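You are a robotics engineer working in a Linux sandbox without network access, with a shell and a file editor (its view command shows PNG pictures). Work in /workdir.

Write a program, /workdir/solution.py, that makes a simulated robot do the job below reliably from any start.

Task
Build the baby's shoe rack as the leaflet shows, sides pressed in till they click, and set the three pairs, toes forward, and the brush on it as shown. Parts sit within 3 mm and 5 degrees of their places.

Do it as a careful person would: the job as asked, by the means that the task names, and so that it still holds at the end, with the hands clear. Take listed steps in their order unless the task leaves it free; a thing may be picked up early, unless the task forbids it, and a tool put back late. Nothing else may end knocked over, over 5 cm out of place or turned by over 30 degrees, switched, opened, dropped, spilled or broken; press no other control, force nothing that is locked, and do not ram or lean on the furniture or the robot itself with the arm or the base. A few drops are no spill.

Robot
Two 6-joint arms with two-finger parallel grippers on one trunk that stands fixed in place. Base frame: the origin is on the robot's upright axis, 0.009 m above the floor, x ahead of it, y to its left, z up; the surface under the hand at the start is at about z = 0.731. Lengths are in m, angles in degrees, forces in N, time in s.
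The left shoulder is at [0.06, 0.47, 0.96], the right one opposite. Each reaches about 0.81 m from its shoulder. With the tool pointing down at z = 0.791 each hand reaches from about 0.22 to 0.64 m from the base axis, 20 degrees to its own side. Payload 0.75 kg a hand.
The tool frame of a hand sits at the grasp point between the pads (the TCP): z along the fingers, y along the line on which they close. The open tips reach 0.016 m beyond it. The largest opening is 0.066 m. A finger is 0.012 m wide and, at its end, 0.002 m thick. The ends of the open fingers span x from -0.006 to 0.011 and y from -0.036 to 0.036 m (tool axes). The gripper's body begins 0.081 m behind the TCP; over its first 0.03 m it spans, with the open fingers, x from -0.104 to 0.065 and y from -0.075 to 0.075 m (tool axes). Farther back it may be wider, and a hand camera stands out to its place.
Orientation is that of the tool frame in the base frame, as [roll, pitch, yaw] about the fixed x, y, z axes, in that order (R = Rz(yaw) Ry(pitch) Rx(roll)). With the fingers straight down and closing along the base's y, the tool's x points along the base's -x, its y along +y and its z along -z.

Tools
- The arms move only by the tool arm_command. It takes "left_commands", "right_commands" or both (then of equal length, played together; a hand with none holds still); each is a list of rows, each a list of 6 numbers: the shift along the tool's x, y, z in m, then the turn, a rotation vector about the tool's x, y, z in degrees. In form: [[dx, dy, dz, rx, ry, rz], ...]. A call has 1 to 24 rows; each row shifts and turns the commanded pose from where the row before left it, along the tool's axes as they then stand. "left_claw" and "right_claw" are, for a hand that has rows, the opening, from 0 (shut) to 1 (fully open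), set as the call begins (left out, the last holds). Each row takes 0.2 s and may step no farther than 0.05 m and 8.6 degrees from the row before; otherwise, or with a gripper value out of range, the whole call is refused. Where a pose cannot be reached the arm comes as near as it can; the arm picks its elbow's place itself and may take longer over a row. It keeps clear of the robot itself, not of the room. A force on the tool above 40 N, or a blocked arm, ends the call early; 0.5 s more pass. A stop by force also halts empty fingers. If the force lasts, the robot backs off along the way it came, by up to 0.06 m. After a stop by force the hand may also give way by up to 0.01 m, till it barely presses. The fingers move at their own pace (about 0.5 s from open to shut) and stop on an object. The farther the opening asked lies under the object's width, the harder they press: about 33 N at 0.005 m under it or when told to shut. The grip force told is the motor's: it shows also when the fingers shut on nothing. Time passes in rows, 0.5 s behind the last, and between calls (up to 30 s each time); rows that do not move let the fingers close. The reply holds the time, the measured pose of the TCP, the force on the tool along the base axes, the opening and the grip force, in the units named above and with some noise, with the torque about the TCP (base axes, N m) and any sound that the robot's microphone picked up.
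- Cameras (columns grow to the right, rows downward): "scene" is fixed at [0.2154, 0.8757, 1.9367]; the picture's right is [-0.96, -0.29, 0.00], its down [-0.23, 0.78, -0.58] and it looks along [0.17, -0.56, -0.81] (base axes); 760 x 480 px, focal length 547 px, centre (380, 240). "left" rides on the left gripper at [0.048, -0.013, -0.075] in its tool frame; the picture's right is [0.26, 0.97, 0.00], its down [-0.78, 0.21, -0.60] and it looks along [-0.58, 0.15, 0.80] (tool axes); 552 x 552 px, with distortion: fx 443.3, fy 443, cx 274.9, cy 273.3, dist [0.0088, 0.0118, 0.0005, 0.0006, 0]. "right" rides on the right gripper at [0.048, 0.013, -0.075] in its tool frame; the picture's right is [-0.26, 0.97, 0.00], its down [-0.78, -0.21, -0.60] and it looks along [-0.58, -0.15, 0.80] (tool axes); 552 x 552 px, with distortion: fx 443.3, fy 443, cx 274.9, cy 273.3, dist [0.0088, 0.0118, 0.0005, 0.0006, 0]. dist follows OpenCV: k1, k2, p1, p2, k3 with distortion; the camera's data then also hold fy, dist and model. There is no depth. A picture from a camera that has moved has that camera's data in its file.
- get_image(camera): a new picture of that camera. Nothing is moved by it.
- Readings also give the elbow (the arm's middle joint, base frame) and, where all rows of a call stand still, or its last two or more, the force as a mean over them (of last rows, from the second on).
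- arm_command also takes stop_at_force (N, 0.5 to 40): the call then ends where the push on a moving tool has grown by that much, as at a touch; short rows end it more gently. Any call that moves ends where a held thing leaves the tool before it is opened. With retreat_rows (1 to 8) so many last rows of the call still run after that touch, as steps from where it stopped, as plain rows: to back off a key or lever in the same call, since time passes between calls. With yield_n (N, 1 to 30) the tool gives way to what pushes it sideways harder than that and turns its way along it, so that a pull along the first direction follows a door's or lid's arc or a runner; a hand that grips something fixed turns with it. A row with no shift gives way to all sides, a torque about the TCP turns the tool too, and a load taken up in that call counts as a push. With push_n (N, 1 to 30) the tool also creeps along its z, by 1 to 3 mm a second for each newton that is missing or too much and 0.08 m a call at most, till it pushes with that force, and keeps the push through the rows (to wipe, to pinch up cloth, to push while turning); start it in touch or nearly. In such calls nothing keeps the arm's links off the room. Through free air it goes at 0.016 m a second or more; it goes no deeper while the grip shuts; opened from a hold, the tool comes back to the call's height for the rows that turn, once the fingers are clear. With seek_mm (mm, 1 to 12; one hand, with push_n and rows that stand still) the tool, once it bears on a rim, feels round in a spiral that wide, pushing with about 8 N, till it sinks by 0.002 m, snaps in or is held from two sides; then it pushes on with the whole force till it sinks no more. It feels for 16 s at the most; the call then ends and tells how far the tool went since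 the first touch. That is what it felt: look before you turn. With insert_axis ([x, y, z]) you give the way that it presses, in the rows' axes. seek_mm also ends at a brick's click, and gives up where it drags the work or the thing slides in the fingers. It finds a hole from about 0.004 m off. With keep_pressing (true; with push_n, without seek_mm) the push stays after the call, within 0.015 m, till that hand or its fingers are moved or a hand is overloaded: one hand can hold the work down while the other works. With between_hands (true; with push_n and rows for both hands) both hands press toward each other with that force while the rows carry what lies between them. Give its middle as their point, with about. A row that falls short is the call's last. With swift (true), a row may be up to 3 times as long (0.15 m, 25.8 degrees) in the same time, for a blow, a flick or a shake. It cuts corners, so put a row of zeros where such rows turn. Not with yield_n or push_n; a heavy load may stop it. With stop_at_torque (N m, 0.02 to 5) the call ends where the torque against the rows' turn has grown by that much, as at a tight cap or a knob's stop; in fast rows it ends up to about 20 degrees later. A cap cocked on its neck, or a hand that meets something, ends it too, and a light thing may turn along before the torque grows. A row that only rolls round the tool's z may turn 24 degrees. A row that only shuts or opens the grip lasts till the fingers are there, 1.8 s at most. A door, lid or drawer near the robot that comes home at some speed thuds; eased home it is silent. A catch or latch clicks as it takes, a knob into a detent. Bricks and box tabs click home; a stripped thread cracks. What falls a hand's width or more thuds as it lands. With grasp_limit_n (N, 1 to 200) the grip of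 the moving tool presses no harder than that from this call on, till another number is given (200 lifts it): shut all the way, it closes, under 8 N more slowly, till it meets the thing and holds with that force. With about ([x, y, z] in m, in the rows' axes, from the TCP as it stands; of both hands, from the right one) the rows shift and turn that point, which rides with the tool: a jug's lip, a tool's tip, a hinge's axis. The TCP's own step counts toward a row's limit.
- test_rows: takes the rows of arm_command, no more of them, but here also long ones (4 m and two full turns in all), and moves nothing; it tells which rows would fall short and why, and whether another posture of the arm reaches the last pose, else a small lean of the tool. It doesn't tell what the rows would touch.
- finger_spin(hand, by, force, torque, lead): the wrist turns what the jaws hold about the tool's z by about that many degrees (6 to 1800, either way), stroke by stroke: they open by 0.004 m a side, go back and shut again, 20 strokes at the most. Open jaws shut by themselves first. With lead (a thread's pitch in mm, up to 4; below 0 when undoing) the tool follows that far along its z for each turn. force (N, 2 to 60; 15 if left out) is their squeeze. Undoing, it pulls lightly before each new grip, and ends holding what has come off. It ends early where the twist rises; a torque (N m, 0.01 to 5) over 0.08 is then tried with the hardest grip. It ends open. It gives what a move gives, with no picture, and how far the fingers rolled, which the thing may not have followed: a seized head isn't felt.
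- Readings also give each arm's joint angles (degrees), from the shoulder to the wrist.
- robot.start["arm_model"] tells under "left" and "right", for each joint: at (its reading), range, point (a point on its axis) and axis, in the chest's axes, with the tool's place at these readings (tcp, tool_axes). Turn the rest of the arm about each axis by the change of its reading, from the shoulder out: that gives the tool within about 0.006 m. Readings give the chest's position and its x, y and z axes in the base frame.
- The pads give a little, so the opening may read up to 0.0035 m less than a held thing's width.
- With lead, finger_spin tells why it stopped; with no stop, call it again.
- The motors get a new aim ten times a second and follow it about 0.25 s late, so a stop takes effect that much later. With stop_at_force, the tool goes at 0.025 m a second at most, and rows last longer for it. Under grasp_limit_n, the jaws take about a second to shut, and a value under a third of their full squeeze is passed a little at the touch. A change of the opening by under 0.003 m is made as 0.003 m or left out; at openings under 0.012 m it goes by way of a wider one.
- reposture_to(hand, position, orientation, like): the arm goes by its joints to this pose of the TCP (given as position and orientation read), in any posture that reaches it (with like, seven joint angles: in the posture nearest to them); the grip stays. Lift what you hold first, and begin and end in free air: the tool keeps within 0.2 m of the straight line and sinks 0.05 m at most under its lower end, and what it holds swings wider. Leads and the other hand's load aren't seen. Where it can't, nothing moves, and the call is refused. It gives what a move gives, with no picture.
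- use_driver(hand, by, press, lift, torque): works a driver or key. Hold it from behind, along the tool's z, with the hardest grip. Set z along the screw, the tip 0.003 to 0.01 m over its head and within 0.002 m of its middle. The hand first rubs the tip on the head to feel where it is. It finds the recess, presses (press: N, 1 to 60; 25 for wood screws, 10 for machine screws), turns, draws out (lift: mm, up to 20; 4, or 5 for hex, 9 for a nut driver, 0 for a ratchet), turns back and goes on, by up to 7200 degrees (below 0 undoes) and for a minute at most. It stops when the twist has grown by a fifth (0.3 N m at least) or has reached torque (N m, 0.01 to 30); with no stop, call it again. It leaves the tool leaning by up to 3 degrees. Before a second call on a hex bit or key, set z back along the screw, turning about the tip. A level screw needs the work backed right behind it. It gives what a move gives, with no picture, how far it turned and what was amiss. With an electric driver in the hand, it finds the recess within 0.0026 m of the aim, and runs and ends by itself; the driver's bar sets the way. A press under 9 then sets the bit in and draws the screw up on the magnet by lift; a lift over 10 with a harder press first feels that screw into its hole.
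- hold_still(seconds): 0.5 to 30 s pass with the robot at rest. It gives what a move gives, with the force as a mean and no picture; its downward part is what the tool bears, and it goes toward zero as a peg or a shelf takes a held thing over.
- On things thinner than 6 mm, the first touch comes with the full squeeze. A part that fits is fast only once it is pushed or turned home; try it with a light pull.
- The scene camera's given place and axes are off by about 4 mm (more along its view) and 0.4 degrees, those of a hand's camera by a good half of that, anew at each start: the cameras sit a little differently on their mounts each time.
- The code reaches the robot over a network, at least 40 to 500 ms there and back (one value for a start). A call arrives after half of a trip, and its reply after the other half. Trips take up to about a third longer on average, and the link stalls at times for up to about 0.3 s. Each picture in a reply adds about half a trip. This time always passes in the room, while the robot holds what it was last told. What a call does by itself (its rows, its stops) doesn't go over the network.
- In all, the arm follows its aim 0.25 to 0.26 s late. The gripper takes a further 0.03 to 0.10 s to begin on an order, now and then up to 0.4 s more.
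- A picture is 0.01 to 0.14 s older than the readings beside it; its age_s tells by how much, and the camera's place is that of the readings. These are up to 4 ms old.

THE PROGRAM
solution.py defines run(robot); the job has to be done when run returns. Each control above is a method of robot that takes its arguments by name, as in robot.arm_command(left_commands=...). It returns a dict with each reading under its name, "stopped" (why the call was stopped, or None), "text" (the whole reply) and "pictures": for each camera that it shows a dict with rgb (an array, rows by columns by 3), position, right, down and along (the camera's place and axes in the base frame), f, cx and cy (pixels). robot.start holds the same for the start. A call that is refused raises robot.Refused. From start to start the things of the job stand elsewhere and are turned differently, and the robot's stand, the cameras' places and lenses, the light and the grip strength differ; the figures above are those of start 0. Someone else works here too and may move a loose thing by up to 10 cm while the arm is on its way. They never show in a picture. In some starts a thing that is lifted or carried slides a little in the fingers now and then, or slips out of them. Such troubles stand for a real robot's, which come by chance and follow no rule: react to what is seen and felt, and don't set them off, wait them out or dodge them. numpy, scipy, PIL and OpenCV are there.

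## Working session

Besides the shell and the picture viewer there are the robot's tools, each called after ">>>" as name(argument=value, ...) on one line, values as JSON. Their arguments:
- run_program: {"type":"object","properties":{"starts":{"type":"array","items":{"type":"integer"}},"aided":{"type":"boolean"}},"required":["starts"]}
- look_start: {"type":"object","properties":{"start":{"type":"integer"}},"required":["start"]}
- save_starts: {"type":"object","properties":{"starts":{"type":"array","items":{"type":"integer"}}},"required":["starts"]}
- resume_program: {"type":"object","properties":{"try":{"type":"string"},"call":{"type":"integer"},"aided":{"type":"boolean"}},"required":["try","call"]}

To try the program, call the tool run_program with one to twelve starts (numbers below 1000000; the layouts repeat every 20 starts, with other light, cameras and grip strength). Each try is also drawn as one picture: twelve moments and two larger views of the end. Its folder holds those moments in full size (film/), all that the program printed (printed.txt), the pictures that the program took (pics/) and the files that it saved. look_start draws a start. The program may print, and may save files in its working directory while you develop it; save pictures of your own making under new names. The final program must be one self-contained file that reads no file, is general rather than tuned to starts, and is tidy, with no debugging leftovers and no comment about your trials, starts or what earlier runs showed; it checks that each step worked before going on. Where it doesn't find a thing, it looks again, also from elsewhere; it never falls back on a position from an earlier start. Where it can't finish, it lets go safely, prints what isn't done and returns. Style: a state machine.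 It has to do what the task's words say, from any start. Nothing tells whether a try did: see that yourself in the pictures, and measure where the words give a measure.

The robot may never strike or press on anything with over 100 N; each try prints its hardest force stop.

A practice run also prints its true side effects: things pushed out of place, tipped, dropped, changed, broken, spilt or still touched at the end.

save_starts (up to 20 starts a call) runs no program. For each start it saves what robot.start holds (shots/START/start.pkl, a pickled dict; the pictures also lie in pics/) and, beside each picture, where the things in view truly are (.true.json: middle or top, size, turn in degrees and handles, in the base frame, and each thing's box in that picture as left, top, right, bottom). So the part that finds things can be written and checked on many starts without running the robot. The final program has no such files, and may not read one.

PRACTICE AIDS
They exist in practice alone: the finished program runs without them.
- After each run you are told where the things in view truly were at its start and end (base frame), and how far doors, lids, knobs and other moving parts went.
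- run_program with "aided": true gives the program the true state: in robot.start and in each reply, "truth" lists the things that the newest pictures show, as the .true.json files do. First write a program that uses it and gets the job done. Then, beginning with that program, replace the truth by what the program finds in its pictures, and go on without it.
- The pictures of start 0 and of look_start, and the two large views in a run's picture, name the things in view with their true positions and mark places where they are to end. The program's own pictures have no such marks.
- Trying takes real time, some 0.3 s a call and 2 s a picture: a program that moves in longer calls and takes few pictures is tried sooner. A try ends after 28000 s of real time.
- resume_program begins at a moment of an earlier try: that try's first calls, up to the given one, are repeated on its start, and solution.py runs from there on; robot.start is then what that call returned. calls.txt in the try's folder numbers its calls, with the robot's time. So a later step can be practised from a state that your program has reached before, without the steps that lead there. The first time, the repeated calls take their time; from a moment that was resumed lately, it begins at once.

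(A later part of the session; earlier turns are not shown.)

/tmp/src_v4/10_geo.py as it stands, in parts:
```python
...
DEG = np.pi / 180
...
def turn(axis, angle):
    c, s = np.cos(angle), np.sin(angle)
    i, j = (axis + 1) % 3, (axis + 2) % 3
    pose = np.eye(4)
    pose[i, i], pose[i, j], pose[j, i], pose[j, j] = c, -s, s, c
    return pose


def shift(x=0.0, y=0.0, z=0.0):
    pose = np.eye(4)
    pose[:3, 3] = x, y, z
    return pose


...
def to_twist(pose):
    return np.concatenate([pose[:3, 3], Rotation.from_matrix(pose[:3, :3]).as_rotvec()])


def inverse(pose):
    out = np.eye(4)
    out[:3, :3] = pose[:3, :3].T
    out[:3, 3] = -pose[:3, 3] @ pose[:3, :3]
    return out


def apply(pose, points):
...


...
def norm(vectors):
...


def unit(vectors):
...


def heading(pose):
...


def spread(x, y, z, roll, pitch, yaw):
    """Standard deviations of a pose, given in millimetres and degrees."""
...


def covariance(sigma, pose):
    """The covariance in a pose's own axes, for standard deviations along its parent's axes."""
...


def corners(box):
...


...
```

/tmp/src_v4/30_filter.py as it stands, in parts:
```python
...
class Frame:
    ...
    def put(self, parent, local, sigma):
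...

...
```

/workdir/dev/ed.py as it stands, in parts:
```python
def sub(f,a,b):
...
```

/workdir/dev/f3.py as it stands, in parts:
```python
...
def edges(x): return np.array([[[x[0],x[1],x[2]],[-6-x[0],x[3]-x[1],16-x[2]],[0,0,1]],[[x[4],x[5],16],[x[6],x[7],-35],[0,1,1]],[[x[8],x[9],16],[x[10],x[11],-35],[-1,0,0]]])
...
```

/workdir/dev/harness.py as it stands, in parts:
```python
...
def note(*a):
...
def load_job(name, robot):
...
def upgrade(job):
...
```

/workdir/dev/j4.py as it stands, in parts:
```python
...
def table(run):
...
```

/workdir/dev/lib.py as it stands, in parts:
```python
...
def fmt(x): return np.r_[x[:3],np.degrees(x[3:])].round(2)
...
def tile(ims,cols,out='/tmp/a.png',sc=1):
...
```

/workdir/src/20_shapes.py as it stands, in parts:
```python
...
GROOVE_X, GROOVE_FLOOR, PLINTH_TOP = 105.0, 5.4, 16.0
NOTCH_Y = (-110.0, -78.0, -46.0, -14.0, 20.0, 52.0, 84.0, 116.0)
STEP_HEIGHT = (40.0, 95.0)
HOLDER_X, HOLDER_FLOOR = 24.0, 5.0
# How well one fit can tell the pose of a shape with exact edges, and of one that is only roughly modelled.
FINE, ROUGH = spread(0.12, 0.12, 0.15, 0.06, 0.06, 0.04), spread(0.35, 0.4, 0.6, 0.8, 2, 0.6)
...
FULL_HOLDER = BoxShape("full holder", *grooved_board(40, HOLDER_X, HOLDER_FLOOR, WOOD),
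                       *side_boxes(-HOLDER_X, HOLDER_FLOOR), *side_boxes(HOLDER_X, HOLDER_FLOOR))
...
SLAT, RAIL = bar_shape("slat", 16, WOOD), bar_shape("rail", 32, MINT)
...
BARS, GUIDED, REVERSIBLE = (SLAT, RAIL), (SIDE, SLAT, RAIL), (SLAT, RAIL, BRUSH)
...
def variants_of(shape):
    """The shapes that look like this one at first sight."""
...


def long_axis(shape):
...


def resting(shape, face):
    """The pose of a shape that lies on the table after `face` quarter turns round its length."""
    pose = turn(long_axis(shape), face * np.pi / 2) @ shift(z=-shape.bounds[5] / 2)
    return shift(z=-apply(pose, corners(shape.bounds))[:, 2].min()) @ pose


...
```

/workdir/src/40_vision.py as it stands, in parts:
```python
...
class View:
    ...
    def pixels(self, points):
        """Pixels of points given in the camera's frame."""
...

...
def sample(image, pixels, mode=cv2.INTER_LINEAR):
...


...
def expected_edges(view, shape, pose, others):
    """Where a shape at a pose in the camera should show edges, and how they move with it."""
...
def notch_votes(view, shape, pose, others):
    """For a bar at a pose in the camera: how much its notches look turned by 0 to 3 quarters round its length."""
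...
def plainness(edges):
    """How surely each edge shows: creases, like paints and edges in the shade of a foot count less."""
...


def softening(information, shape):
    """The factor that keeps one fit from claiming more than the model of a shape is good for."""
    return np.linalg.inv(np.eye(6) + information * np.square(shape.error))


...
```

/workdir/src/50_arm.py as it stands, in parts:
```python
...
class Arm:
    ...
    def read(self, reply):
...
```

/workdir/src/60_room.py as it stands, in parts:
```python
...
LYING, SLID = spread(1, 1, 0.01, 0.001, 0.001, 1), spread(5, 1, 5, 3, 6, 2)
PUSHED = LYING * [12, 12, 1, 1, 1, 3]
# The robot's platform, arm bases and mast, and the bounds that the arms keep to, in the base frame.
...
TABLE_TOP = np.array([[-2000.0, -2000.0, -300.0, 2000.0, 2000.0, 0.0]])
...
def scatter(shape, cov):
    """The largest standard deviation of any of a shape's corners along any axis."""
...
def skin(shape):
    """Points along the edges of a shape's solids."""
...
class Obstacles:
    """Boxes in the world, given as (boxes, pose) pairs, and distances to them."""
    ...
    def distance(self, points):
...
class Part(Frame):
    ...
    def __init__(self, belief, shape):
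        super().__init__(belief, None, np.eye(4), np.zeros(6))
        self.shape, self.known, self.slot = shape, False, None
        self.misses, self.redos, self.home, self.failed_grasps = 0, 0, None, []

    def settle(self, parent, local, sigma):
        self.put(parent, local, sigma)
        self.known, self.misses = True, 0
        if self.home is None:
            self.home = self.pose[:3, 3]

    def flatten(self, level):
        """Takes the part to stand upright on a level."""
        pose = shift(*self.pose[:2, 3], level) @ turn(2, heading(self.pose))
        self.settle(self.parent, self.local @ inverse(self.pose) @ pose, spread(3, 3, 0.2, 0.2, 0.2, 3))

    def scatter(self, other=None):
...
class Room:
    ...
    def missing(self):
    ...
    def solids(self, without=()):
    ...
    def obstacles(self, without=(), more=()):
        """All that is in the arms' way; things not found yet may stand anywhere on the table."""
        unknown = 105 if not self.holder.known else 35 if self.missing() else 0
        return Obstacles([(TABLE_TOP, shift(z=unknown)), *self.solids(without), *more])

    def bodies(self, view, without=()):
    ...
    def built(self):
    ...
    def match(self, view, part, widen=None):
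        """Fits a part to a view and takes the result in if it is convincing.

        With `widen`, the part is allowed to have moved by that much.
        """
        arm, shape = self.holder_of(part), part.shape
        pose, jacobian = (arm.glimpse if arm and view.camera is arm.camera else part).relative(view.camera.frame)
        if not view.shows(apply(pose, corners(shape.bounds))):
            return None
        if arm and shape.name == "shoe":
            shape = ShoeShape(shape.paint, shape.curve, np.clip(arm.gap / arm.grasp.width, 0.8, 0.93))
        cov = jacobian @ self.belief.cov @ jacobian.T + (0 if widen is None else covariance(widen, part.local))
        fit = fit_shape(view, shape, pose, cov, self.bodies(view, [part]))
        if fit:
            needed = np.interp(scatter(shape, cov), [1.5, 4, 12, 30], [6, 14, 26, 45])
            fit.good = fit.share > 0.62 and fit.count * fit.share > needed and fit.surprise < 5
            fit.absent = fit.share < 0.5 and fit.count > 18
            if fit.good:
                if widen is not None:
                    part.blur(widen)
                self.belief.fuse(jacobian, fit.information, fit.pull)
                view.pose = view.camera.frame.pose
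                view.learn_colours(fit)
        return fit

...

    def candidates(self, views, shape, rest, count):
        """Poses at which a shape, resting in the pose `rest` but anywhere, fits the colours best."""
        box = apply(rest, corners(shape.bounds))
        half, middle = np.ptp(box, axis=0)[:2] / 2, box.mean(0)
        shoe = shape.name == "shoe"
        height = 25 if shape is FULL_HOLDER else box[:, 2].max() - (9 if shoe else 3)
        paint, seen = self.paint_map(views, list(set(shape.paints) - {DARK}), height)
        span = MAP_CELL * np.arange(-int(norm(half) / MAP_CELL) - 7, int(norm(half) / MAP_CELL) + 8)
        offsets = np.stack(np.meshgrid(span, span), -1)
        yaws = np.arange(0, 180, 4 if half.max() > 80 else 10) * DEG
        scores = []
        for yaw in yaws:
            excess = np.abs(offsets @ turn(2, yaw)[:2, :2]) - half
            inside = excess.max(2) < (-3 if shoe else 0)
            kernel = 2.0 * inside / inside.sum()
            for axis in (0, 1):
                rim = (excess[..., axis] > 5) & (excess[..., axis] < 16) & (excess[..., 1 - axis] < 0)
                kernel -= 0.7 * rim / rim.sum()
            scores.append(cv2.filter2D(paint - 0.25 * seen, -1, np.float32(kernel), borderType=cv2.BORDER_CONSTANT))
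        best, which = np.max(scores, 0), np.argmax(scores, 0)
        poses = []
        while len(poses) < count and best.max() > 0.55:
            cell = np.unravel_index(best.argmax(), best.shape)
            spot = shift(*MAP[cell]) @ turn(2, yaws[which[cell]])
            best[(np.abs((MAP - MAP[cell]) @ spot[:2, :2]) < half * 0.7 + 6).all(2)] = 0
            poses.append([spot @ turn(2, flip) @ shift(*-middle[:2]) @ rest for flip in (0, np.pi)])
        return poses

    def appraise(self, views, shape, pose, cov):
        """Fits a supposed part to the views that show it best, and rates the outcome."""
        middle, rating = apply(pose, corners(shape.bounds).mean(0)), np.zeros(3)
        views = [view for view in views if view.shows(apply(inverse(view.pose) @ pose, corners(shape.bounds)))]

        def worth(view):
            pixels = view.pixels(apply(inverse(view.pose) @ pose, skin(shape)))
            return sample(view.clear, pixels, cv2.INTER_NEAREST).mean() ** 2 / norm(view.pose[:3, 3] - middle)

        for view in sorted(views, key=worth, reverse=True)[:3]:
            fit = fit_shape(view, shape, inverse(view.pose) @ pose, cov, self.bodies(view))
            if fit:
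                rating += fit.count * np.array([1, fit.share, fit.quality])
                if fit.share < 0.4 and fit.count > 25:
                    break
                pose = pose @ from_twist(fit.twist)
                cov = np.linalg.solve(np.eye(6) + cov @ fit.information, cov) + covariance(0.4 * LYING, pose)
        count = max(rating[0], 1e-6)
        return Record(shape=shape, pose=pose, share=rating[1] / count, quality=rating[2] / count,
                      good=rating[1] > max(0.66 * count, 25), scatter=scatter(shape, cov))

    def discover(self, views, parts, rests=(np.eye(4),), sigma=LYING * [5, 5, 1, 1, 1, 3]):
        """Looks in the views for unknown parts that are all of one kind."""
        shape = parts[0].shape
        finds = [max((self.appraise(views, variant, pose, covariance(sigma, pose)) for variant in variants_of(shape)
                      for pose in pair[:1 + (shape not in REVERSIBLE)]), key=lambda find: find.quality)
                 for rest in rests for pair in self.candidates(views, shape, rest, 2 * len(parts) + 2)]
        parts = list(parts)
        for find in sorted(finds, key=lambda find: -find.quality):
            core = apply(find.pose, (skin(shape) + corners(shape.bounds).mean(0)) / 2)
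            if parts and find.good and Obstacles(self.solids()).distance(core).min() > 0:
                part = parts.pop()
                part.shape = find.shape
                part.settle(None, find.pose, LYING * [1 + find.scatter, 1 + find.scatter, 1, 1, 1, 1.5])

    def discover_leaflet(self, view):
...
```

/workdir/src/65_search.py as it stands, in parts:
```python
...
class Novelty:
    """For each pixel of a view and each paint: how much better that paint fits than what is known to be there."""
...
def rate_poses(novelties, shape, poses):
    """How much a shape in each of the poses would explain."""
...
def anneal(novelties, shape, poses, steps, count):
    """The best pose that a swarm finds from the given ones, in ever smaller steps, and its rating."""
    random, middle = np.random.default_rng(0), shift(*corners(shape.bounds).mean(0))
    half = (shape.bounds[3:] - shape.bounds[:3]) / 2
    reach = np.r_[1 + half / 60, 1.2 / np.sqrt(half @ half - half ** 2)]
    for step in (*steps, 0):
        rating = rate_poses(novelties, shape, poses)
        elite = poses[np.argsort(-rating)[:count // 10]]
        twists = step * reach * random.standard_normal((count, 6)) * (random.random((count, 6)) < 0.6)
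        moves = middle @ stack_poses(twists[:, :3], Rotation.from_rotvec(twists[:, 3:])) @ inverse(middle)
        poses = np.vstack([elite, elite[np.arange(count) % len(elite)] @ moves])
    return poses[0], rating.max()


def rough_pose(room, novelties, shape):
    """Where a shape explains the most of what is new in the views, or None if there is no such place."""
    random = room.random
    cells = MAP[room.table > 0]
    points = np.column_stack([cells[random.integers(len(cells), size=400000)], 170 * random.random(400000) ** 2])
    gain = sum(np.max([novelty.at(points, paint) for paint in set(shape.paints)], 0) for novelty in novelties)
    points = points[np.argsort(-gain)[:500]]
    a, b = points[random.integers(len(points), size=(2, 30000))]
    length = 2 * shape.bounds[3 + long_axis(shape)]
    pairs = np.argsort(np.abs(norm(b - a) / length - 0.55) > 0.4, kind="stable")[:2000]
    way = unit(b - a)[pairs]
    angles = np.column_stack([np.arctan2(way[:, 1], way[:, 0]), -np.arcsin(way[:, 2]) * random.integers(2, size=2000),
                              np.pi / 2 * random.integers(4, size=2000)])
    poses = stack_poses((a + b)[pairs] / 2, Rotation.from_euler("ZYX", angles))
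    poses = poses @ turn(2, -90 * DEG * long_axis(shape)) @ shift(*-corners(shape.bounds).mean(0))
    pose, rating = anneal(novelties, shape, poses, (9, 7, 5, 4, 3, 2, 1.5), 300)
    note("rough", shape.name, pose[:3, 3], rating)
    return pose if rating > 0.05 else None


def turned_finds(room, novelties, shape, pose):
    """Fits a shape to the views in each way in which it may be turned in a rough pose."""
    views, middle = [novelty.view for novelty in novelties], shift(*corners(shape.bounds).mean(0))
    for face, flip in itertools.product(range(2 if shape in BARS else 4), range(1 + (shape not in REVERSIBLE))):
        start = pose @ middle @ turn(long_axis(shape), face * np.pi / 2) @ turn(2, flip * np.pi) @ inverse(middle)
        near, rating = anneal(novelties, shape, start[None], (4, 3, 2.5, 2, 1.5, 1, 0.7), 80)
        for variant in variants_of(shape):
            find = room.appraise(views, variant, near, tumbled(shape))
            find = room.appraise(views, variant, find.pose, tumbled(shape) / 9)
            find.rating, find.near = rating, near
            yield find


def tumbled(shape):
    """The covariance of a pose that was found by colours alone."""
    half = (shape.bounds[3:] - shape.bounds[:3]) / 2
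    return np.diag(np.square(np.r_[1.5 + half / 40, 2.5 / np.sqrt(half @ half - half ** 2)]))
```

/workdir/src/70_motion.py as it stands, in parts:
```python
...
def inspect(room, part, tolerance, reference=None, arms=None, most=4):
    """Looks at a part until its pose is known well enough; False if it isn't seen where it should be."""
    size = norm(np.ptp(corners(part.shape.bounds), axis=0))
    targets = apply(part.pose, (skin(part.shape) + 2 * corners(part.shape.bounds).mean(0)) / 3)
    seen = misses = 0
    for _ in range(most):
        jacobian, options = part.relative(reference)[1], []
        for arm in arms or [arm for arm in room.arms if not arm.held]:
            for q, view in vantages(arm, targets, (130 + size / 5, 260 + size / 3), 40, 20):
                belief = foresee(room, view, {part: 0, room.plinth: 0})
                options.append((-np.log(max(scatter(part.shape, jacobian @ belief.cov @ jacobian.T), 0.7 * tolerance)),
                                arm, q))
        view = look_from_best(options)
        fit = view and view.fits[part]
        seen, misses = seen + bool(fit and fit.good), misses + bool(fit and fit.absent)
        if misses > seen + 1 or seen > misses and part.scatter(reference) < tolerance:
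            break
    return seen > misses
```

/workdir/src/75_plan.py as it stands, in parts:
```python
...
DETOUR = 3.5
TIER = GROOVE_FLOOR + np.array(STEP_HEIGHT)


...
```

```bash
cd /workdir; cat dev/harness.py dev/run_dev.py dev/mk.sh dev/run_drop.py; ls dev runs
```

```text
# ---- development harness
import pickle, time, traceback, os, re
np.set_printoptions(suppress=True, linewidth=200, precision=2)
def fmt(x): return np.r_[x[:3], np.degrees(x[3:])].round(2)
class Recorder:
    def __init__(s, robot):
        s.robot, s.start, s.Refused, s.log, s.base, s.t = robot, robot.start, robot.Refused, [], 0, 0
    def __getattr__(s, name):
        def call(**k):
            r = getattr(s.robot, name)(**k); s.t = r.get('t', s.t)
            s.log.append((name, k, {**r, 'pictures': {c: {a: b for a, b in p.items() if a != 'rgb'} for c, p in r['pictures'].items()}}))
            extra = {a: b for a, b in r.items() if not a.startswith(('left_', 'right_', 'chest', 'left joints', 'right joints')) and a not in ('t', 'text', 'pictures', 'truth') and b}
            if extra: note('EXTRA', extra)
            return r
        return call
REC = [None]
def note(*a):
    r = REC[0]
    if r: open('notes.txt', 'a').write(f'[{r.base + len(r.log)}] ' + re.sub(' +', ' ', ' '.join(f'{x:.2f}' if isinstance(x, float) else str(x).replace('\n', '') for x in a)) + '\n')
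    else: print(*a)
def wrap(cls, name, after):
    f = getattr(cls, name)
    def g(*a, **k):
        r = f(*a, **k); after(r, *a, **k); return r
    setattr(cls, name, g)
def _obs(view, room, camera, *a, **k):
    im = np.uint8(view.rgb[:, :, ::-1] * (0.75 + 0.25 * view.clear[..., None])).copy(); s = ''
    for p, f in view.fits.items():
        if f:
            if f.count > 5: s += f' {p.shape.name[:2]}{room.parts.index(p)}{"" if f.good else "!"}:{f.share:.2f}/{f.count:.0f}/{f.surprise:.1f}'
            for q, h in zip(f.edges.pixel, f.hit): cv2.circle(im, (int(q[0] + .5), int(q[1] + .5)), 1, (255, 0, 0) if h else (0, 0, 255), -1)
    note('  view', camera.name[0], s)
    if REC[0]: cv2.imwrite(f'v{REC[0].base + len(REC[0].log):04d}.jpg', im, [1, 88])
wrap(Room, 'observe', _obs)
View.__getstate__ = lambda s: {**s.__dict__, 'rgb': np.uint8(s.rgb), 'chances': None, 'fits': {}} if PICKLING else s.__dict__
PICKLING = False
class Pick(pickle.Pickler):
    def persistent_id(s, o):
        if isinstance(o, Recorder): return 'robot'
        if isinstance(o, Slot): return [f'STEPS[{i}][{j}]' for i, s in enumerate(STEPS) for j, q in enumerate(s) if q is o][0]
        if isinstance(o, ShoeShape): return f'SHOES[{o.paint},{o.curve}]'
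        if isinstance(o, BoxShape): return ([k for k, v in globals().items() if v is o] + ['PLINTH'])[0]
        if isinstance(o, type) and globals().get(o.__name__) is o and o.__name__ != 'Rotation': return o.__name__
def save_job(job, name):
    global PICKLING
    PICKLING = True
    with open(name, 'wb') as f: Pick(f).dump(job)
    PICKLING = False
def load_job(name, robot):
    class U(pickle.Unpickler):
        def persistent_load(s, k): return robot if k == 'robot' else eval(k)
    return U(open(name, 'rb')).load()
def gdesc(g):
    t = g.tool; return f'lean{np.degrees(np.arctan2(t[2, 0], -t[2, 2])):.0f} roll{np.degrees(np.arcsin(t[2, 1])):.0f} at{apply(t, FINGERTIP).round()}'
def fake_table(R):
    P = R.plinth.pose if R.plinth.pose[0, 1] > 0 else R.plinth.pose @ turn(2, np.pi); p = apply(inverse(P), np.dstack([MAP, 0 * MAP[..., 0]]))
    R.table = np.float32(np.maximum(0, np.min([p[..., 1] + 165, 500 - p[..., 1], 620 - np.abs(p[..., 0])], 0)))
def upgrade(job):
    R = job.room
    for k, v in dict(moves=0, troubles=0, searches=0).items(): job.__dict__.setdefault(k, v)
    for k, v in dict(pieces=R.parts[3:], clicked=False).items(): R.__dict__.setdefault(k, v)
    for p in R.parts:
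        for k, v in dict(redos=0, misses=0, failed_grasps=[], home=p.pose[:3, 3]).items(): p.__dict__.setdefault(k, v)
    for a in R.arms:
        for k, v in dict(synced=True, grasp=None).items(): a.__dict__.setdefault(k, v)
        if not hasattr(a, 'glimpse'): a.glimpse = Frame(R.belief, None, np.eye(4), np.zeros(6)); a.commanded = links(a.aim)[6]; a.bias = np.zeros(6); a.lessons = 0
    job.troubles = 0; job.comeback = 'choose'
    if not hasattr(R, 'table'): fake_table(R)
    R.rack = PLINTH
    if len(R.built()) > 1: R.fill(R.built()[1].slot, R.built()[1])
_home = Arm.home_in
def _h(arm, *a, **k):
    n = len(REC[0].log); m = _home(arm, *a, **k); note('  home', len(REC[0].log) - n, float(norm(m * [1, 1, .4]).max()), 'q2', round(np.degrees(arm.tool.q[2]))); return m
Arm.home_in = _h
def run(robot):
    rec = REC[0] = Recorder(robot)
    try:
        if RESUME:
            job, state = load_job('/workdir/runs/' + RESUME, rec), "choose"
            rec.base = int(RESUME[-8:-4]); upgrade(job)
        else: job, state = Job(rec), "start"
        n = 0
        while state:
            if state == "choose":
                save_job(job, f'job{rec.base + len(rec.log):04d}.pkl'); n += 1
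                if n > MOVES: break
            last = state
            try: state = getattr(job, state)()
            except Trouble as t:
                note('TROUBLE', state, t); state = job.after_trouble(state)
                if job.troubles >= 10: state = None
            if last == 'choose' and state in ('pick', 'carry'):
                m = job.move; g = m.take.grasp
                note('==', state, f't={rec.t:.0f} cpu={time.process_time():.0f}', m.part.shape.name, job.room.parts.index(m.part), m.take.arm.hand, gdesc(g), 'cost', m.cost, 'from', m.part.pose[:3, 3].round(), 'SLOT' if m.slot else 'to', (m.goal if m.slot else m.leave.pose)[:3, 3].round())
            elif state in ('survey', 'seat', 'review', 'unload'): note('==', state, f't={rec.t:.0f}')
        print('placed', sum(bool(p.slot) for p in job.room.pieces), 'moves', job.moves, 'troubles', job.troubles)
        save_job(job, 'end.pkl'); rec.get_image(camera='scene')
    except Exception: print(traceback.format_exc()[-200:]); note(traceback.format_exc()[-900:])
    finally:
        pickle.dump(rec.log, open('log.pkl', 'wb'))
#!/bin/bash
# mk.sh MOVES [RESUME] [runner]
cd /workdir; (cat src/*.py dev/harness.py; echo "MOVES=${1:-99}; RESUME='$2'"; cat dev/${3:-run_dev}.py) > solution.py; python3 -c "import solution"; date
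def toss(room, part, roll, height, spot):
    how = takes_of(room, part)[0]; arm = how.arm; take(part, how); lift(arm); rng = room.random; lw = leeway_of(arm); solve = arm.tool.solver()
    for i in range(6000):
        q = solve(shift(*spot + rng.normal(0, 10 + i / 80, 2), height + i / 50) @ turn(2, rng.uniform(0, 6.3)) @ turn(long_axis(part.shape), rng.choice([-1, 1]) * roll * DEG * (1 - i / 9000)) @ inverse(part.local))
        if q is not None and lw(q) > 15 and route(arm, q): break
    travel(arm, q); part.attach(None); arm.held = None; arm.grip(OPEN, 6); part.known = False; rise(arm)
def run(robot):
    rec = REC[0] = Recorder(robot)
    try:
        job = load_job('/workdir/runs/' + RESUME, rec); rec.base = int(RESUME[-8:-4]); upgrade(job); room = job.room
        for i, roll, height, spot in DROPS:
            part = room.parts[i]
            try:
                toss(room, part, roll, height, np.array(spot) if spot else part.pose[:2, 3])
                views = sweep(room, [], norm(MAP - part.pose[:2, 3]) < 170, 6); t = time.process_time()
                pose = rough_pose(room, [Novelty(room, v) for v in views], part.shape); t = time.process_time() - t
                job.views = views + look_round(room, apply(part.pose if pose is None else pose, skin(part.shape)))
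                job.truth = [x for x in rec.log[-1][2]['truth'] if part.shape.name in x['name'].split()[-1]]; job.lost = i; save_job(job, f'drop{rec.base + len(rec.log):04d}.pkl')
                N = [Novelty(room, v) for v in job.views]; pose = rough_pose(room, N, part.shape)
                f = max(turned_finds(room, N, part.shape, pose), key=lambda f: f.quality + f.rating / 4); c = apply(f.pose, corners(part.shape.bounds).mean(0))
                tr = min(job.truth, key=lambda x: norm(np.array(x['centre'][:2]) * 1e3 - c[:2]), default={})
                print(rec.base + len(rec.log), part.shape.name, apply(inverse(room.base.pose), c).round(), 'tilt', round(np.degrees(np.arccos(f.pose[2, 2]))), round(f.share, 2), round(f.rating, 2), 'true', tr.get('centre'), tr.get('tilt'), 'cpu', round(t))
                part.settle(None, f.pose, spread(1, 1, 1, 2, 2, 2))
            except (Trouble, IndexError) as t: print(i, t); job.recover()
    except Exception: print(traceback.format_exc()[-600:])
    finally: pickle.dump(rec.log, open('log.pkl', 'wb'))
dev:
a1.py
a2.py
above.npy
b1.py
b2.py
b3.py
ba4.pkl
base0.py
crop.py
d1.py
d2.py
d3.py
e1.py
e2.py
e3.py
e4.py
ed.py
f1.py
f2.py
f3.py
fing.npy
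g1.py
g2.py
geo0.py
h1.py
harness.py
hy_006_start12_left.npy
hy_006_start12_right.npy
hy_006_start2_left.npy
hy_006_start2_right.npy
hy_006_start7_left.npy
hy_006_start7_right.npy
j1.py
j2.py
j3.py
j4.py
j5.py
j6.py
j7.py
k1.py
k2.py
k3.py
k_006_start12.pkl
k_006_start2.pkl
k_006_start7.pkl
kin0.py
l2.py
lay.py
lib.py
look0.py
m1.py
mk.sh
mont.py
n.sh
n2.py
p1.py
p2.pkl
p2.py
p3.py
plot.py
poses4.pkl
q1.py
q2.py
r1.py
r2.py
r3.py
rect.py
run_body.py
run_dev.py
run_drag.py
run_drop.py
run_ik.py
run_lim.py
run_survey.py
s1.py
s2.py
s3.py
s4.py
sheet.py
t1.py
t2.py
t3.py
t4.py
t5.py
t6.py
tb.py
tr.py
v.py
v_006_start12.pkl
v_006_start2.pkl
v_006_start7.pkl
vis0.py
w1.py
x1.py
x2.py

runs:
002_start1
003_start0
004_start0
005_start12
005_start14
005_start27
005_start7
006_start12
006_start2
006_start7
007_start0
007_start3
008_start0
009_start0
009_start12
009_start14
009_start7
010_start1
010_start12
010_start13
010_start14
010_start18
010_start3
010_start8
010_start9
011_start6
012_start6
013_start6
014_start6
015_start6
016_start6
017_start6
018_start6
019_start6
020_start6
021_start6
022_start6
023_start100
023_start101
023_start102
023_start103
023_start104
023_start105
023_start107
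023_start108
024_start14
025_start109
025_start110
025_start111
025_start112
025_start113
025_start114
025_start115
025_start116
025_start117
026_start111
026_start113
026_start117
026_start118
027_start111
027_start113
027_start117
027_start118
028_start109
029_start109
```

```bash
cd /workdir; cp -r src /tmp/src_v5; cd dev; cat ed.py; grep -n "^def \|^[A-Z_, ]* = " ../src/10_geo.py | cut -c1-150; cat s4.py; ls /tmp/cases; python3 - <<'E'
from ed import sub
sub('20_shapes', '''def resting(shape, face):
    """The pose of a shape that lies on the table after `face` quarter turns round its length."""
    pose = turn(long_axis(shape), face * np.pi / 2) @ shift(z=-shape.bounds[5] / 2)
    return shift(z=-apply(pose, corners(shape.bounds))[:, 2].min()) @ pose
''', '''def middle_of(shape):
    return (shape.bounds[:3] + shape.bounds[3:]) / 2


def turned_over(shape, quarters, flip=0):
    """Quarter turns round a shape's length, and perhaps a turn end for end, about its middle."""
    middle = shift(*middle_of(shape))
    return middle @ turn(long_axis(shape), quarters * np.pi / 2) @ turn(2, flip * np.pi) @ inverse(middle)


@functools.cache
def resting(shape, face):
    """The pose of a shape that lies on the table after `face` quarter turns round its length."""
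    pose = turn(long_axis(shape), face * np.pi / 2) @ shift(z=-shape.bounds[5] / 2)
    return shift(z=-apply(pose, corners(shape.bounds))[:, 2].min()) @ pose


def face_of(shape, pose):
    return max(range(4), key=lambda face: resting(shape, face)[2, :3] @ pose[2, :3])


def laid_flat(shape, pose):
    """The nearest pose in which a shape lies flat on the table, the plinth or a tier."""
    rest = resting(shape, face_of(shape, pose))
    centre, offset = apply(pose, middle_of(shape)), apply(rest, middle_of(shape))
    level = min((0, PLINTH_TOP, *TIER), key=lambda level: abs(centre[2] - offset[2] - level))
    return shift(*centre[:2], level) @ turn(2, heading(pose @ inverse(rest))) @ shift(*-offset[:2]) @ rest
''')
sub('20_shapes', '''STEP_HEIGHT = (40.0, 95.0)
''', '''STEP_HEIGHT = (40.0, 95.0)
TIER = GROOVE_FLOOR + np.array(STEP_HEIGHT)
''')
sub('75_plan', '''TIER = GROOVE_FLOOR + np.array(STEP_HEIGHT)
''', '')

# room
sub('60_room', '''        self.shape, self.known, self.slot = shape, False, None
        self.misses, self.redos, self.home, self.failed_grasps = 0, 0, None, []

    def settle(self, parent, local, sigma):
        self.put(parent, local, sigma)
        self.known, self.misses = True, 0
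''', '''        self.shape, self.known, self.slot, self.home, self.failed_grasps = shape, False, None, None, []
        self.face = self.misses = self.redos = self.setbacks = self.moves = 0

    def settle(self, parent, local, sigma):
        self.put(parent, local, sigma)
        self.known, self.misses, self.face = True, 0, face_of(self.shape, self.pose)
''')
sub('60_room', '''    def flatten(self, level):
        """Takes the part to stand upright on a level."""
        pose = shift(*self.pose[:2, 3], level) @ turn(2, heading(self.pose))
''', '''    def flatten(self):
        pose = laid_flat(self.shape, self.pose)
''')
sub('60_room', '''        """All that is in the arms' way; things not found yet may stand anywhere on the table."""
        unknown = 105 if not self.holder.known else 35 if self.missing() else 0
        return Obstacles([(TABLE_TOP, shift(z=unknown)), *self.solids(without), *more])
''', '''        """All that is in the arms' way; what is missing may lie anywhere on the table or on the rack."""
        unknown = shift(z=105 if not self.holder.known else 35 if self.missing() else 0)
        heaped = [(part.shape.solids, unknown @ part.pose) for part in self.built() if self.missing()]
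        return Obstacles([(TABLE_TOP, unknown), *self.solids(without), *heaped[1:], *more])
''')
sub('60_room', '''            fit.good = fit.share > 0.62 and fit.count * fit.share > needed and fit.surprise < 5
            fit.absent = fit.share < 0.5 and fit.count > 18
''', '''            fit.absent = fit.share < 0.5 and fit.count > 18 or shape in REVERSIBLE and misses_ends(shape, fit)
            fit.good = fit.share > 0.62 and fit.count * fit.share > needed and fit.surprise < 5 and not fit.absent
''')
sub('40_vision', '''def softening(information, shape):''', '''def misses_ends(shape, fit):
    """Whether a fit lacks the ends of a shape, as when that was moved along its length."""
    weight = (np.abs(unit(fit.edges.motion[:, :3])[:, long_axis(shape)]) > 0.5) * plainness(fit.edges)
    return weight.sum() >= 3 and np.average(fit.hit, weights=weight) < 0.3


def softening(information, shape):''')
sub('60_room', '''    def candidates(self, views, shape, rest, count):
        """Poses at which a shape, resting in the pose `rest` but anywhere, fits the colours best."""
        box = apply(rest, corners(shape.bounds))
        half, middle = np.ptp(box, axis=0)[:2] / 2, box.mean(0)
        shoe = shape.name == "shoe"
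        height = 25 if shape is FULL_HOLDER else box[:, 2].max() - (9 if shoe else 3)
''', '''    def candidates(self, views, shape, count):
        """Pairs of opposite poses at which a shape that stands on the table fits the colours best."""
        half, shoe = (shape.bounds[3:5] - shape.bounds[:2]) / 2, shape.name == "shoe"
        height = 25 if shape is FULL_HOLDER else shape.bounds[5] - (9 if shoe else 3)
''')
sub('60_room', '''shift(*-middle[:2]) @ rest for flip''', '''shift(*-middle_of(shape)[:2]) for flip''')
sub('60_room', '''middle, rating = apply(pose, corners(shape.bounds).mean(0)), np.zeros(3)''', '''middle, rating = apply(pose, middle_of(shape)), np.zeros(3)''')
sub('60_room', '''        count = max(rating[0], 1e-6)
        return Record(shape=shape, pose=pose, share=rating[1] / count, quality=rating[2] / count,
                      good=rating[1] > max(0.66 * count, 25), scatter=scatter(shape, cov))

    def discover(self, views, parts, rests=(np.eye(4),), sigma=LYING * [5, 5, 1, 1, 1, 3]):
        """Looks in the views for unknown parts that are all of one kind."""
        shape = parts[0].shape
        finds = [max((self.appraise(views, variant, pose, covariance(sigma, pose)) for variant in variants_of(shape)
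                      for pose in pair[:1 + (shape not in REVERSIBLE)]), key=lambda find: find.quality)
                 for rest in rests for pair in self.candidates(views, shape, rest, 2 * len(parts) + 2)]
        parts = list(parts)
        for find in sorted(finds, key=lambda find: -find.quality):
            core = apply(find.pose, (skin(shape) + corners(shape.bounds).mean(0)) / 2)
            if parts and find.good and Obstacles(self.solids()).distance(core).min() > 0:
                part = parts.pop()
                part.shape = find.shape
                part.settle(None, find.pose, LYING * [1 + find.scatter, 1 + find.scatter, 1, 1, 1, 1.5])
''', '''        count, doubt = max(rating[0], 1e-6), 1 + scatter(shape, cov)
        return Record(shape=shape, pose=pose, share=rating[1] / count, quality=rating[2] / count,
                      good=rating[1] > max(0.66 * count, 25), sigma=LYING * [doubt, doubt, 1, 1, 1, 1.5])

    def standing_finds(self, views, shape, count, sigma=ROUGHLY):
        """Fits a shape at the likeliest places where it may stand on the table."""
        return [max((self.appraise(views, variant, pose, covariance(sigma, pose)) for variant in variants_of(shape)
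                     for pose in pair[:1 + (shape not in REVERSIBLE)]), key=lambda find: find.quality)
                for pair in self.candidates(views, shape, count)]

    def adopt(self, views, finds, parts):
        """Gives parts of one kind the best of the finds that don't lie in something else."""
        parts = list(parts)
        for find in sorted(finds, key=lambda find: -find.quality):
            core = apply(find.pose, (skin(find.shape) + middle_of(find.shape)) / 2)
            if parts and find.good and Obstacles(self.solids()).distance(core).min() > 0:
                part = parts.pop()
                part.shape = find.shape
                part.settle(None, self.by_notches(views, find) if find.shape in BARS else find.pose, find.sigma)

    def by_notches(self, views, find):
        """The pose of a bar that was found, turned round its length as its notches show."""
        votes = sum(notch_votes(view, find.shape, inverse(view.pose) @ find.pose, self.bodies(view)) for view in views)
        note("notches", votes)
        quarters = max(range(0, 4, 1 if find.shape is SLAT else 2), key=lambda count: votes[count] + (count == 0))
        return find.pose @ turned_over(find.shape, quarters)

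    def discover(self, views, parts, sigma=ROUGHLY):
        """Looks in the views for parts of one kind that stand on the table."""
        self.adopt(views, self.standing_finds(views, parts[0].shape, 2 * len(parts) + 2, sigma), parts)
''')
sub('60_room', '''PUSHED = LYING * [12, 12, 1, 1, 1, 3]''', '''PUSHED, ROUGHLY = LYING * [12, 12, 1, 1, 1, 3], LYING * [5, 5, 1, 1, 1, 3]''')
E
```

```text
def sub(f,a,b):
    f=[g for g in __import__('glob').glob('/workdir/src/*.py') if f in g][0] if '/' not in f else '/workdir/'+f
    s=open(f).read();assert s.count(a)==1,(f,a,s.count(a));open(f,'w').write(s.replace(a,b))
19:DEG = np.pi / 180
20:HANDS = ("left", "right")
21:UP = np.array([0.0, 0.0, 1.0])
26:def turn(axis, angle):
34:def shift(x=0.0, y=0.0, z=0.0):
40:def from_twist(twist):
46:def to_twist(pose):
50:def inverse(pose):
57:def apply(pose, points):
61:def adjoint(pose):
69:def norm(vectors):
73:def unit(vectors):
77:def heading(pose):
81:def spread(x, y, z, roll, pitch, yaw):
86:def covariance(sigma, pose):
92:def corners(box):
98:SHOULDER = {"left": np.array([60.0, 470.0, 960.0]), "right": np.array([60.0, -470.0, 960.0])}
99:UPPER_ARM, FOREARM, HAND = np.array([59.55, 0.0, 300.0]), 300.0, 199.7
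100:JOINT_AXES = (2, 1, 1, 0, 1, 0)
101:JOINT_LOW = np.array([-150, -35, 24, -150, 8, -171]) * DEG
102:JOINT_HIGH = np.array([150, 69.5, 168, 150, 122, 171]) * DEG
105:def links(q):
117:def solve_joints(tool):
134:def joint_jacobian(frames):
140:def gravity_torque(frames, load=0.0):
from lib import *
import lib;lib.note=lambda *a:None
ims=[]
for f in [f for a in sys.argv[2:] for f in sorted(glob.glob(a))]:
    job=load_job(f,None);upgrade(job);R=job.room;S=R.parts[job.lost].shape;t=time.time()
    N=[Novelty(R,v) for v in job.views];t1=time.time();pose=rough_pose(R,N,S);t2=time.time()
    if pose is None: print(f,'none');continue
    F=sorted(turned_finds(R,N,S,pose),key=lambda f:-f.quality-f.rating/4);c=lambda f:apply(inverse(R.base.pose)@f.pose,corners(S.bounds).mean(0))
    tr=min(job.truth,key=lambda x:norm(np.array(x['centre'])*1e3-c(F[0])),default={});print(f[-12:-4],S.name,'true',tr.get('centre'),tr.get('yaw'),tr.get('tilt'),'t',round(t1-t),round(t2-t1),round(time.time()-t2))
    for x in F[:int(sys.argv[1])]: print('    ',c(x).round(),round(heading(inverse(R.base.pose)@x.pose)/DEG),round(np.degrees(np.arccos(x.pose[2,2]))),'ok' if x.shape is S else 'other','r %.2f q %.2f s %.2f'%(x.rating,x.quality,x.share))
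    mid=apply(F[0].pose,corners(S.bounds).mean(0))
    for v in sorted(job.views,key=lambda v:-sample(v.clear,v.pixels(apply(inverse(v.pose)@F[0].pose,skin(S))),0).mean()**2/norm(v.pose[:3,3]-mid))[:2]:
        e=expected_edges(v,F[0].shape,inverse(v.pose)@F[0].pose,R.bodies(v));px=v.pixels(apply(inverse(v.pose)@F[0].pose,skin(S))).clip(0,552);w=np.ptp(px,axis=0).max()+30;o=(px.max(0)+px.min(0))/2-w/2;k=300/w
        im=cv2.warpAffine(v.rgb[:,:,::-1],np.c_[np.eye(2)*k,-o*k],(300,300))
        for p in e.pixel: cv2.circle(im,tuple(np.int32((p-o)*k+.5).tolist()),1,(255,0,0),-1)
        ims.append(im)
tile(ims,6)
100.pkl
103.pkl
104.pkl
112.pkl
114.pkl
115.pkl
```

```bash
cd /workdir/dev; python3 - <<'E'
from ed import sub
sub('60_room', '*heaped[1:], *more', '*heaped, *more')
s=open('../src/65_search.py').read()
s=s[:s.index('def turned_finds')]+'''def tumbled(shape):
    """The covariance of a pose that was found by colours alone."""
    half = (shape.bounds[3:] - shape.bounds[:3]) / 2
    return np.diag(np.square(np.r_[1.5 + half / 40, 2.5 / np.sqrt(half @ half - half ** 2)]))


def turned_finds(room, novelties, shape, pose):
    """Fits a shape to the views in each way in which it may be turned in a rough pose, tilted or flat."""
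    views = [novelty.view for novelty in novelties]
    for quarters, flip in itertools.product(range(2 if shape in BARS else 4), range(1 + (shape not in REVERSIBLE))):
        start = pose @ turned_over(shape, quarters, flip)
        near = anneal(novelties, shape, start[None], (4, 3, 2.5, 2, 1.5, 1, 0.7), 80)[0]
        for variant in variants_of(shape):
            find = room.appraise(views, variant, near, tumbled(shape))
            find = room.appraise(views, variant, find.pose, tumbled(shape) / 9)
            find.sigma, find.quality = TILTED, find.quality - 0.04
            flat = laid_flat(variant, find.pose)
            yield from (find, room.appraise(views, variant, flat, covariance(0.6 * ROUGHLY, flat)))


def relocate(room, views, part):
    """Looks in the views for a part that may lie anywhere and anyhow."""
    novelties = [Novelty(room, view) for view in views]
    pose = rough_pose(room, novelties, part.shape)
    finds = room.standing_finds(views, part.shape, 3)
    finds += [] if pose is None else turned_finds(room, novelties, part.shape, pose)
    for find in finds:
        find.rating = rate_poses(novelties, find.shape, find.pose[None])[0]
        find.quality += find.rating / 4
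    note("finds", *[f"({f.quality:.2f} {f.rating:.2f} {f.share:.2f} {f.sigma is TILTED})" for f in sorted(finds, key=lambda f: -f.quality)[:3]])
    room.adopt(views, finds, [part])
'''
s=s.replace("shift(*corners(shape.bounds).mean(0))","shift(*middle_of(shape))").replace("shift(*-corners(shape.bounds).mean(0))","shift(*-middle_of(shape))")
s=s.replace('''@functools.cache
def patches''','''TILTED = spread(1.5, 1.5, 1.5, 1.5, 1.5, 1.5)


@functools.cache
def patches''')
open('../src/65_search.py','w').write(s)
sub('70_motion','2 * corners(part.shape.bounds).mean(0)','2 * middle_of(part.shape)')
open('s4.py','w').write('''from lib import *
ims=[]
for f in [f for a in sys.argv[1:] for f in sorted(glob.glob(a))]:
    job=load_job(f,None);upgrade(job);R=job.room;P=R.parts[job.lost];S=P.shape;t=time.time();P.known=False
    relocate(R,job.views,P);mid=apply(P.pose,middle_of(S));c=apply(inverse(R.base.pose),mid)
    tr=min(job.truth,key=lambda x:norm(np.array(x['centre'])*1e3-c),default={})
    print('>>',f[-12:-4],S.name,P.known,c.round(),round(heading(inverse(R.base.pose)@P.pose)/DEG),round(np.degrees(np.arccos(P.pose[2,2].clip(-1,1)))),'face',P.face,P.shape is S,'true',tr.get('centre'),tr.get('yaw'),tr.get('tilt'),'t',round(time.time()-t))
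    for v in sorted(job.views,key=lambda v:-sample(v.clear,v.pixels(apply(inverse(v.pose)@P.pose,skin(S))),0).mean()**2/norm(v.pose[:3,3]-mid))[:2]:
        e=expected_edges(v,P.shape,inverse(v.pose)@P.pose,R.bodies(v,[P]));px=v.pixels(apply(inverse(v.pose)@P.pose,skin(S))).clip(0,552);w=np.ptp(px,axis=0).max()+30;o=(px.max(0)+px.min(0))/2-w/2;k=300/w
        im=cv2.warpAffine(v.rgb[:,:,::-1],np.c_[np.eye(2)*k,-o*k],(300,300))
        for p in e.pixel: cv2.circle(im,tuple(np.int32((p-o)*k+.5).tolist()),1,(255,0,0),-1)
        ims.append(im)
tile(ims,6)
''')
sub('dev/harness.py',"dict(redos=0, misses=0,","dict(redos=0, misses=0, face=0, setbacks=0, moves=0,")
E
python3 s4.py '/tmp/cases/1*.pkl' '/workdir/runs/029*/drop*.pkl' 2>&1 | grep -v ^rough
```

```text
finds (0.84 1.62 0.75 False) (0.84 1.62 0.74 False) (0.69 1.13 0.76 True)
>> ases/100 brush True [ 463. -340.  744.] -28 178 face 2 True true [0.461, -0.343, 0.744] -28.0 180 t 3
finds (1.09 1.63 0.99 False) (1.08 1.62 0.98 True) (0.36 0.69 0.46 False)
>> ases/103 side True [400.  24. 811.] 100 0 face 0 True true None None None t 3
finds (1.37 3.09 0.95 False) (1.37 3.09 0.95 False) (1.34 3.09 0.95 True)
notches [ 21.306  -0.56  -21.306   0.56 ]
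>> ases/104 slat True [513. 411. 746.] -96 90 face 3 True true [0.514, 0.408, 0.748] -97.0 90 t 2
finds (0.56 1.15 0.57 True) (0.50 0.90 0.58 True) (0.25 0.19 0.51 False)
>> ases/112 slat False [389.  18. 830.] 90 0 face 0 True true [0.419, 0.016, 0.83] 90.0 0 t 2
finds (1.24 3.29 0.92 False) (1.24 3.29 0.92 False) (1.24 3.29 0.92 False)
>> ases/114 brush True [547. -58. 744.] -72 86 face 1 True true [0.548, -0.058, 0.743] -73.0 90 t 3
finds (0.74 0.94 0.86 False) (0.72 0.93 0.87 False) (0.68 0.93 0.88 True)
>> ases/115 shoe True [412.  76. 852.] 107 3 face 0 True true [0.415, 0.075, 0.854] -73.0 0 t 4
finds (0.93 1.33 0.87 False) (0.92 1.33 0.87 False) (0.90 1.33 0.87 False)
>> drop0090 shoe True [ 230. -407.  762.] 113 1 face 0 True true [0.229, -0.408, 0.762] -67.0 0 t 3
finds (0.84 1.47 0.85 False) (0.83 1.43 0.85 False) (0.75 1.25 0.86 True)
>> drop0118 shoe True [ 539. -414.  761.] -131 1 face 0 True true [0.539, -0.414, 0.762] 49.0 0 t 3
finds (-0.08 -0.37 0.00 False) (-0.09 -0.40 0.00 False) (-0.12 -0.55 0.00 False)
>> drop0146 shoe False [ 411. -550.  885.] 111 113 face 0 True true [0.539, -0.414, 0.762] 49.0 0 t 2
```

```bash
cd /workdir/dev; python3 - <<'E'
from lib import *
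job=load_job('/tmp/cases/104.pkl',None);upgrade(job);R=job.room;P=R.parts[job.lost];P.known=False
relocate(R,job.views,P);T=P.pose;P.known=False
for k in range(4):
    p=R.by_notches(job.views,Record(shape=SLAT,pose=T@turned_over(SLAT,k)));print(k,fmt(to_twist(inverse(T)@p)))
job=load_job('/tmp/cases/112.pkl',None);print([(x['centre'],x.get('yaw'),x.get('tilt')) for x in job.truth],len(job.views))
E
```

```text
rough slat [502.236 421.177   9.116] 3.1103292
finds (1.37 3.09 0.95 False) (1.37 3.09 0.95 False) (1.34 3.09 0.95 True)
notches [ 21.306  -0.56  -21.306   0.56 ]
notches [ 21.306  -0.56  -21.306   0.56 ]
0 [0. 0. 0. 0. 0. 0.]
notches [ -0.56  -21.306   0.56   21.306]
1 [ 0. -0.  0. -0. -0.  0.]
notches [-21.306   0.56   21.306  -0.56 ]
2 [ 0. -0. -0. -0. -0.  0.]
notches [  0.56   21.306  -0.56  -21.306]
3 [ 0. -0.  0. -0. -0.  0.]
[([0.212, 0.291, 0.746], -87.0, 0), ([0.389, 0.068, 0.815], -88.0, 26), ([0.258, 0.017, 0.775], 90.0, 0), ([0.451, 0.016, 0.83], -90.0, 0), ([0.289, 0.017, 0.775], 90.0, 0), ([0.419, 0.016, 0.83], 90.0, 0), ([0.212, 0.291, 0.746], -87.0, 0), ([0.389, 0.068, 0.815], -88.0, 26), ([0.258, 0.017, 0.775], 90.0, 0), ([0.451, 0.016, 0.83], -90.0, 0), ([0.289, 0.017, 0.775], 90.0, 0), ([0.419, 0.016, 0.83], 90.0, 0), ([0.212, 0.291, 0.746], -87.0, 0), ([0.389, 0.068, 0.815], -88.0, 26), ([0.258, 0.017, 0.775], 90.0, 0), ([0.451, 0.016, 0.83], -90.0, 0), ([0.289, 0.017, 0.775], 90.0, 0), ([0.419, 0.016, 0.83], 90.0, 0), ([0.212, 0.291, 0.746], -87.0, 0), ([0.389, 0.068, 0.815], -88.0, 26), ([0.258, 0.017, 0.775], 90.0, 0), ([0.451, 0.016, 0.83], -90.0, 0), ([0.289, 0.017, 0.775], 90.0, 0), ([0.419, 0.016, 0.83], 90.0, 0), ([0.212, 0.291, 0.746], -87.0, 0), ([0.389, 0.068, 0.815], -88.0, 26), ([0.258, 0.017, 0.775], 90.0, 0), ([0.451, 0.016, 0.83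], -90.0, 0), ([0.289, 0.017, 0.775], 90.0, 0), ([0.419, 0.016, 0.83], 90.0, 0), ([0.212, 0.291, 0.746], -87.0, 0), ([0.389, 0.068, 0.815], -88.0, 26), ([0.258, 0.017, 0.775], 90.0, 0), ([0.451, 0.016, 0.83], -90.0, 0), ([0.289, 0.017, 0.775], 90.0, 0), ([0.419, 0.016, 0.83], 90.0, 0), ([0.212, 0.291, 0.746], -87.0, 0), ([0.389, 0.068, 0.815], -88.0, 26), ([0.258, 0.017, 0.775], 90.0, 0), ([0.451, 0.016, 0.83], -90.0, 0), ([0.289, 0.017, 0.775], 90.0, 0), ([0.419, 0.016, 0.83], 90.0, 0), ([0.212, 0.291, 0.746], -87.0, 0), ([0.389, 0.068, 0.815], -88.0, 26), ([0.258, 0.017, 0.775], 90.0, 0), ([0.451, 0.016, 0.83], -90.0, 0), ([0.289, 0.017, 0.775], 90.0, 0), ([0.419, 0.016, 0.83], 90.0, 0), ([0.212, 0.291, 0.746], -87.0, 0), ([0.389, 0.068, 0.815], -88.0, 26), ([0.258, 0.017, 0.775], 90.0, 0), ([0.451, 0.016, 0.83], -90.0, 0), ([0.289, 0.017, 0.775], 90.0, 0), ([0.419, 0.016, 0.83], 90.0, 0), ([0.212, 0.291, 0.746], -87.0, 0), ([0.389, 0.068, 0.815], -88.0, 26), ([0.258, 0.017, 0.775], 90.0, 0), ([0.451, 0.016, 0.83], -90.0, 0), ([0.289, 0.017, 0.775], 90.0, 0), ([0.419, 0.016, 0.83], 90.0, 0)] 8
```

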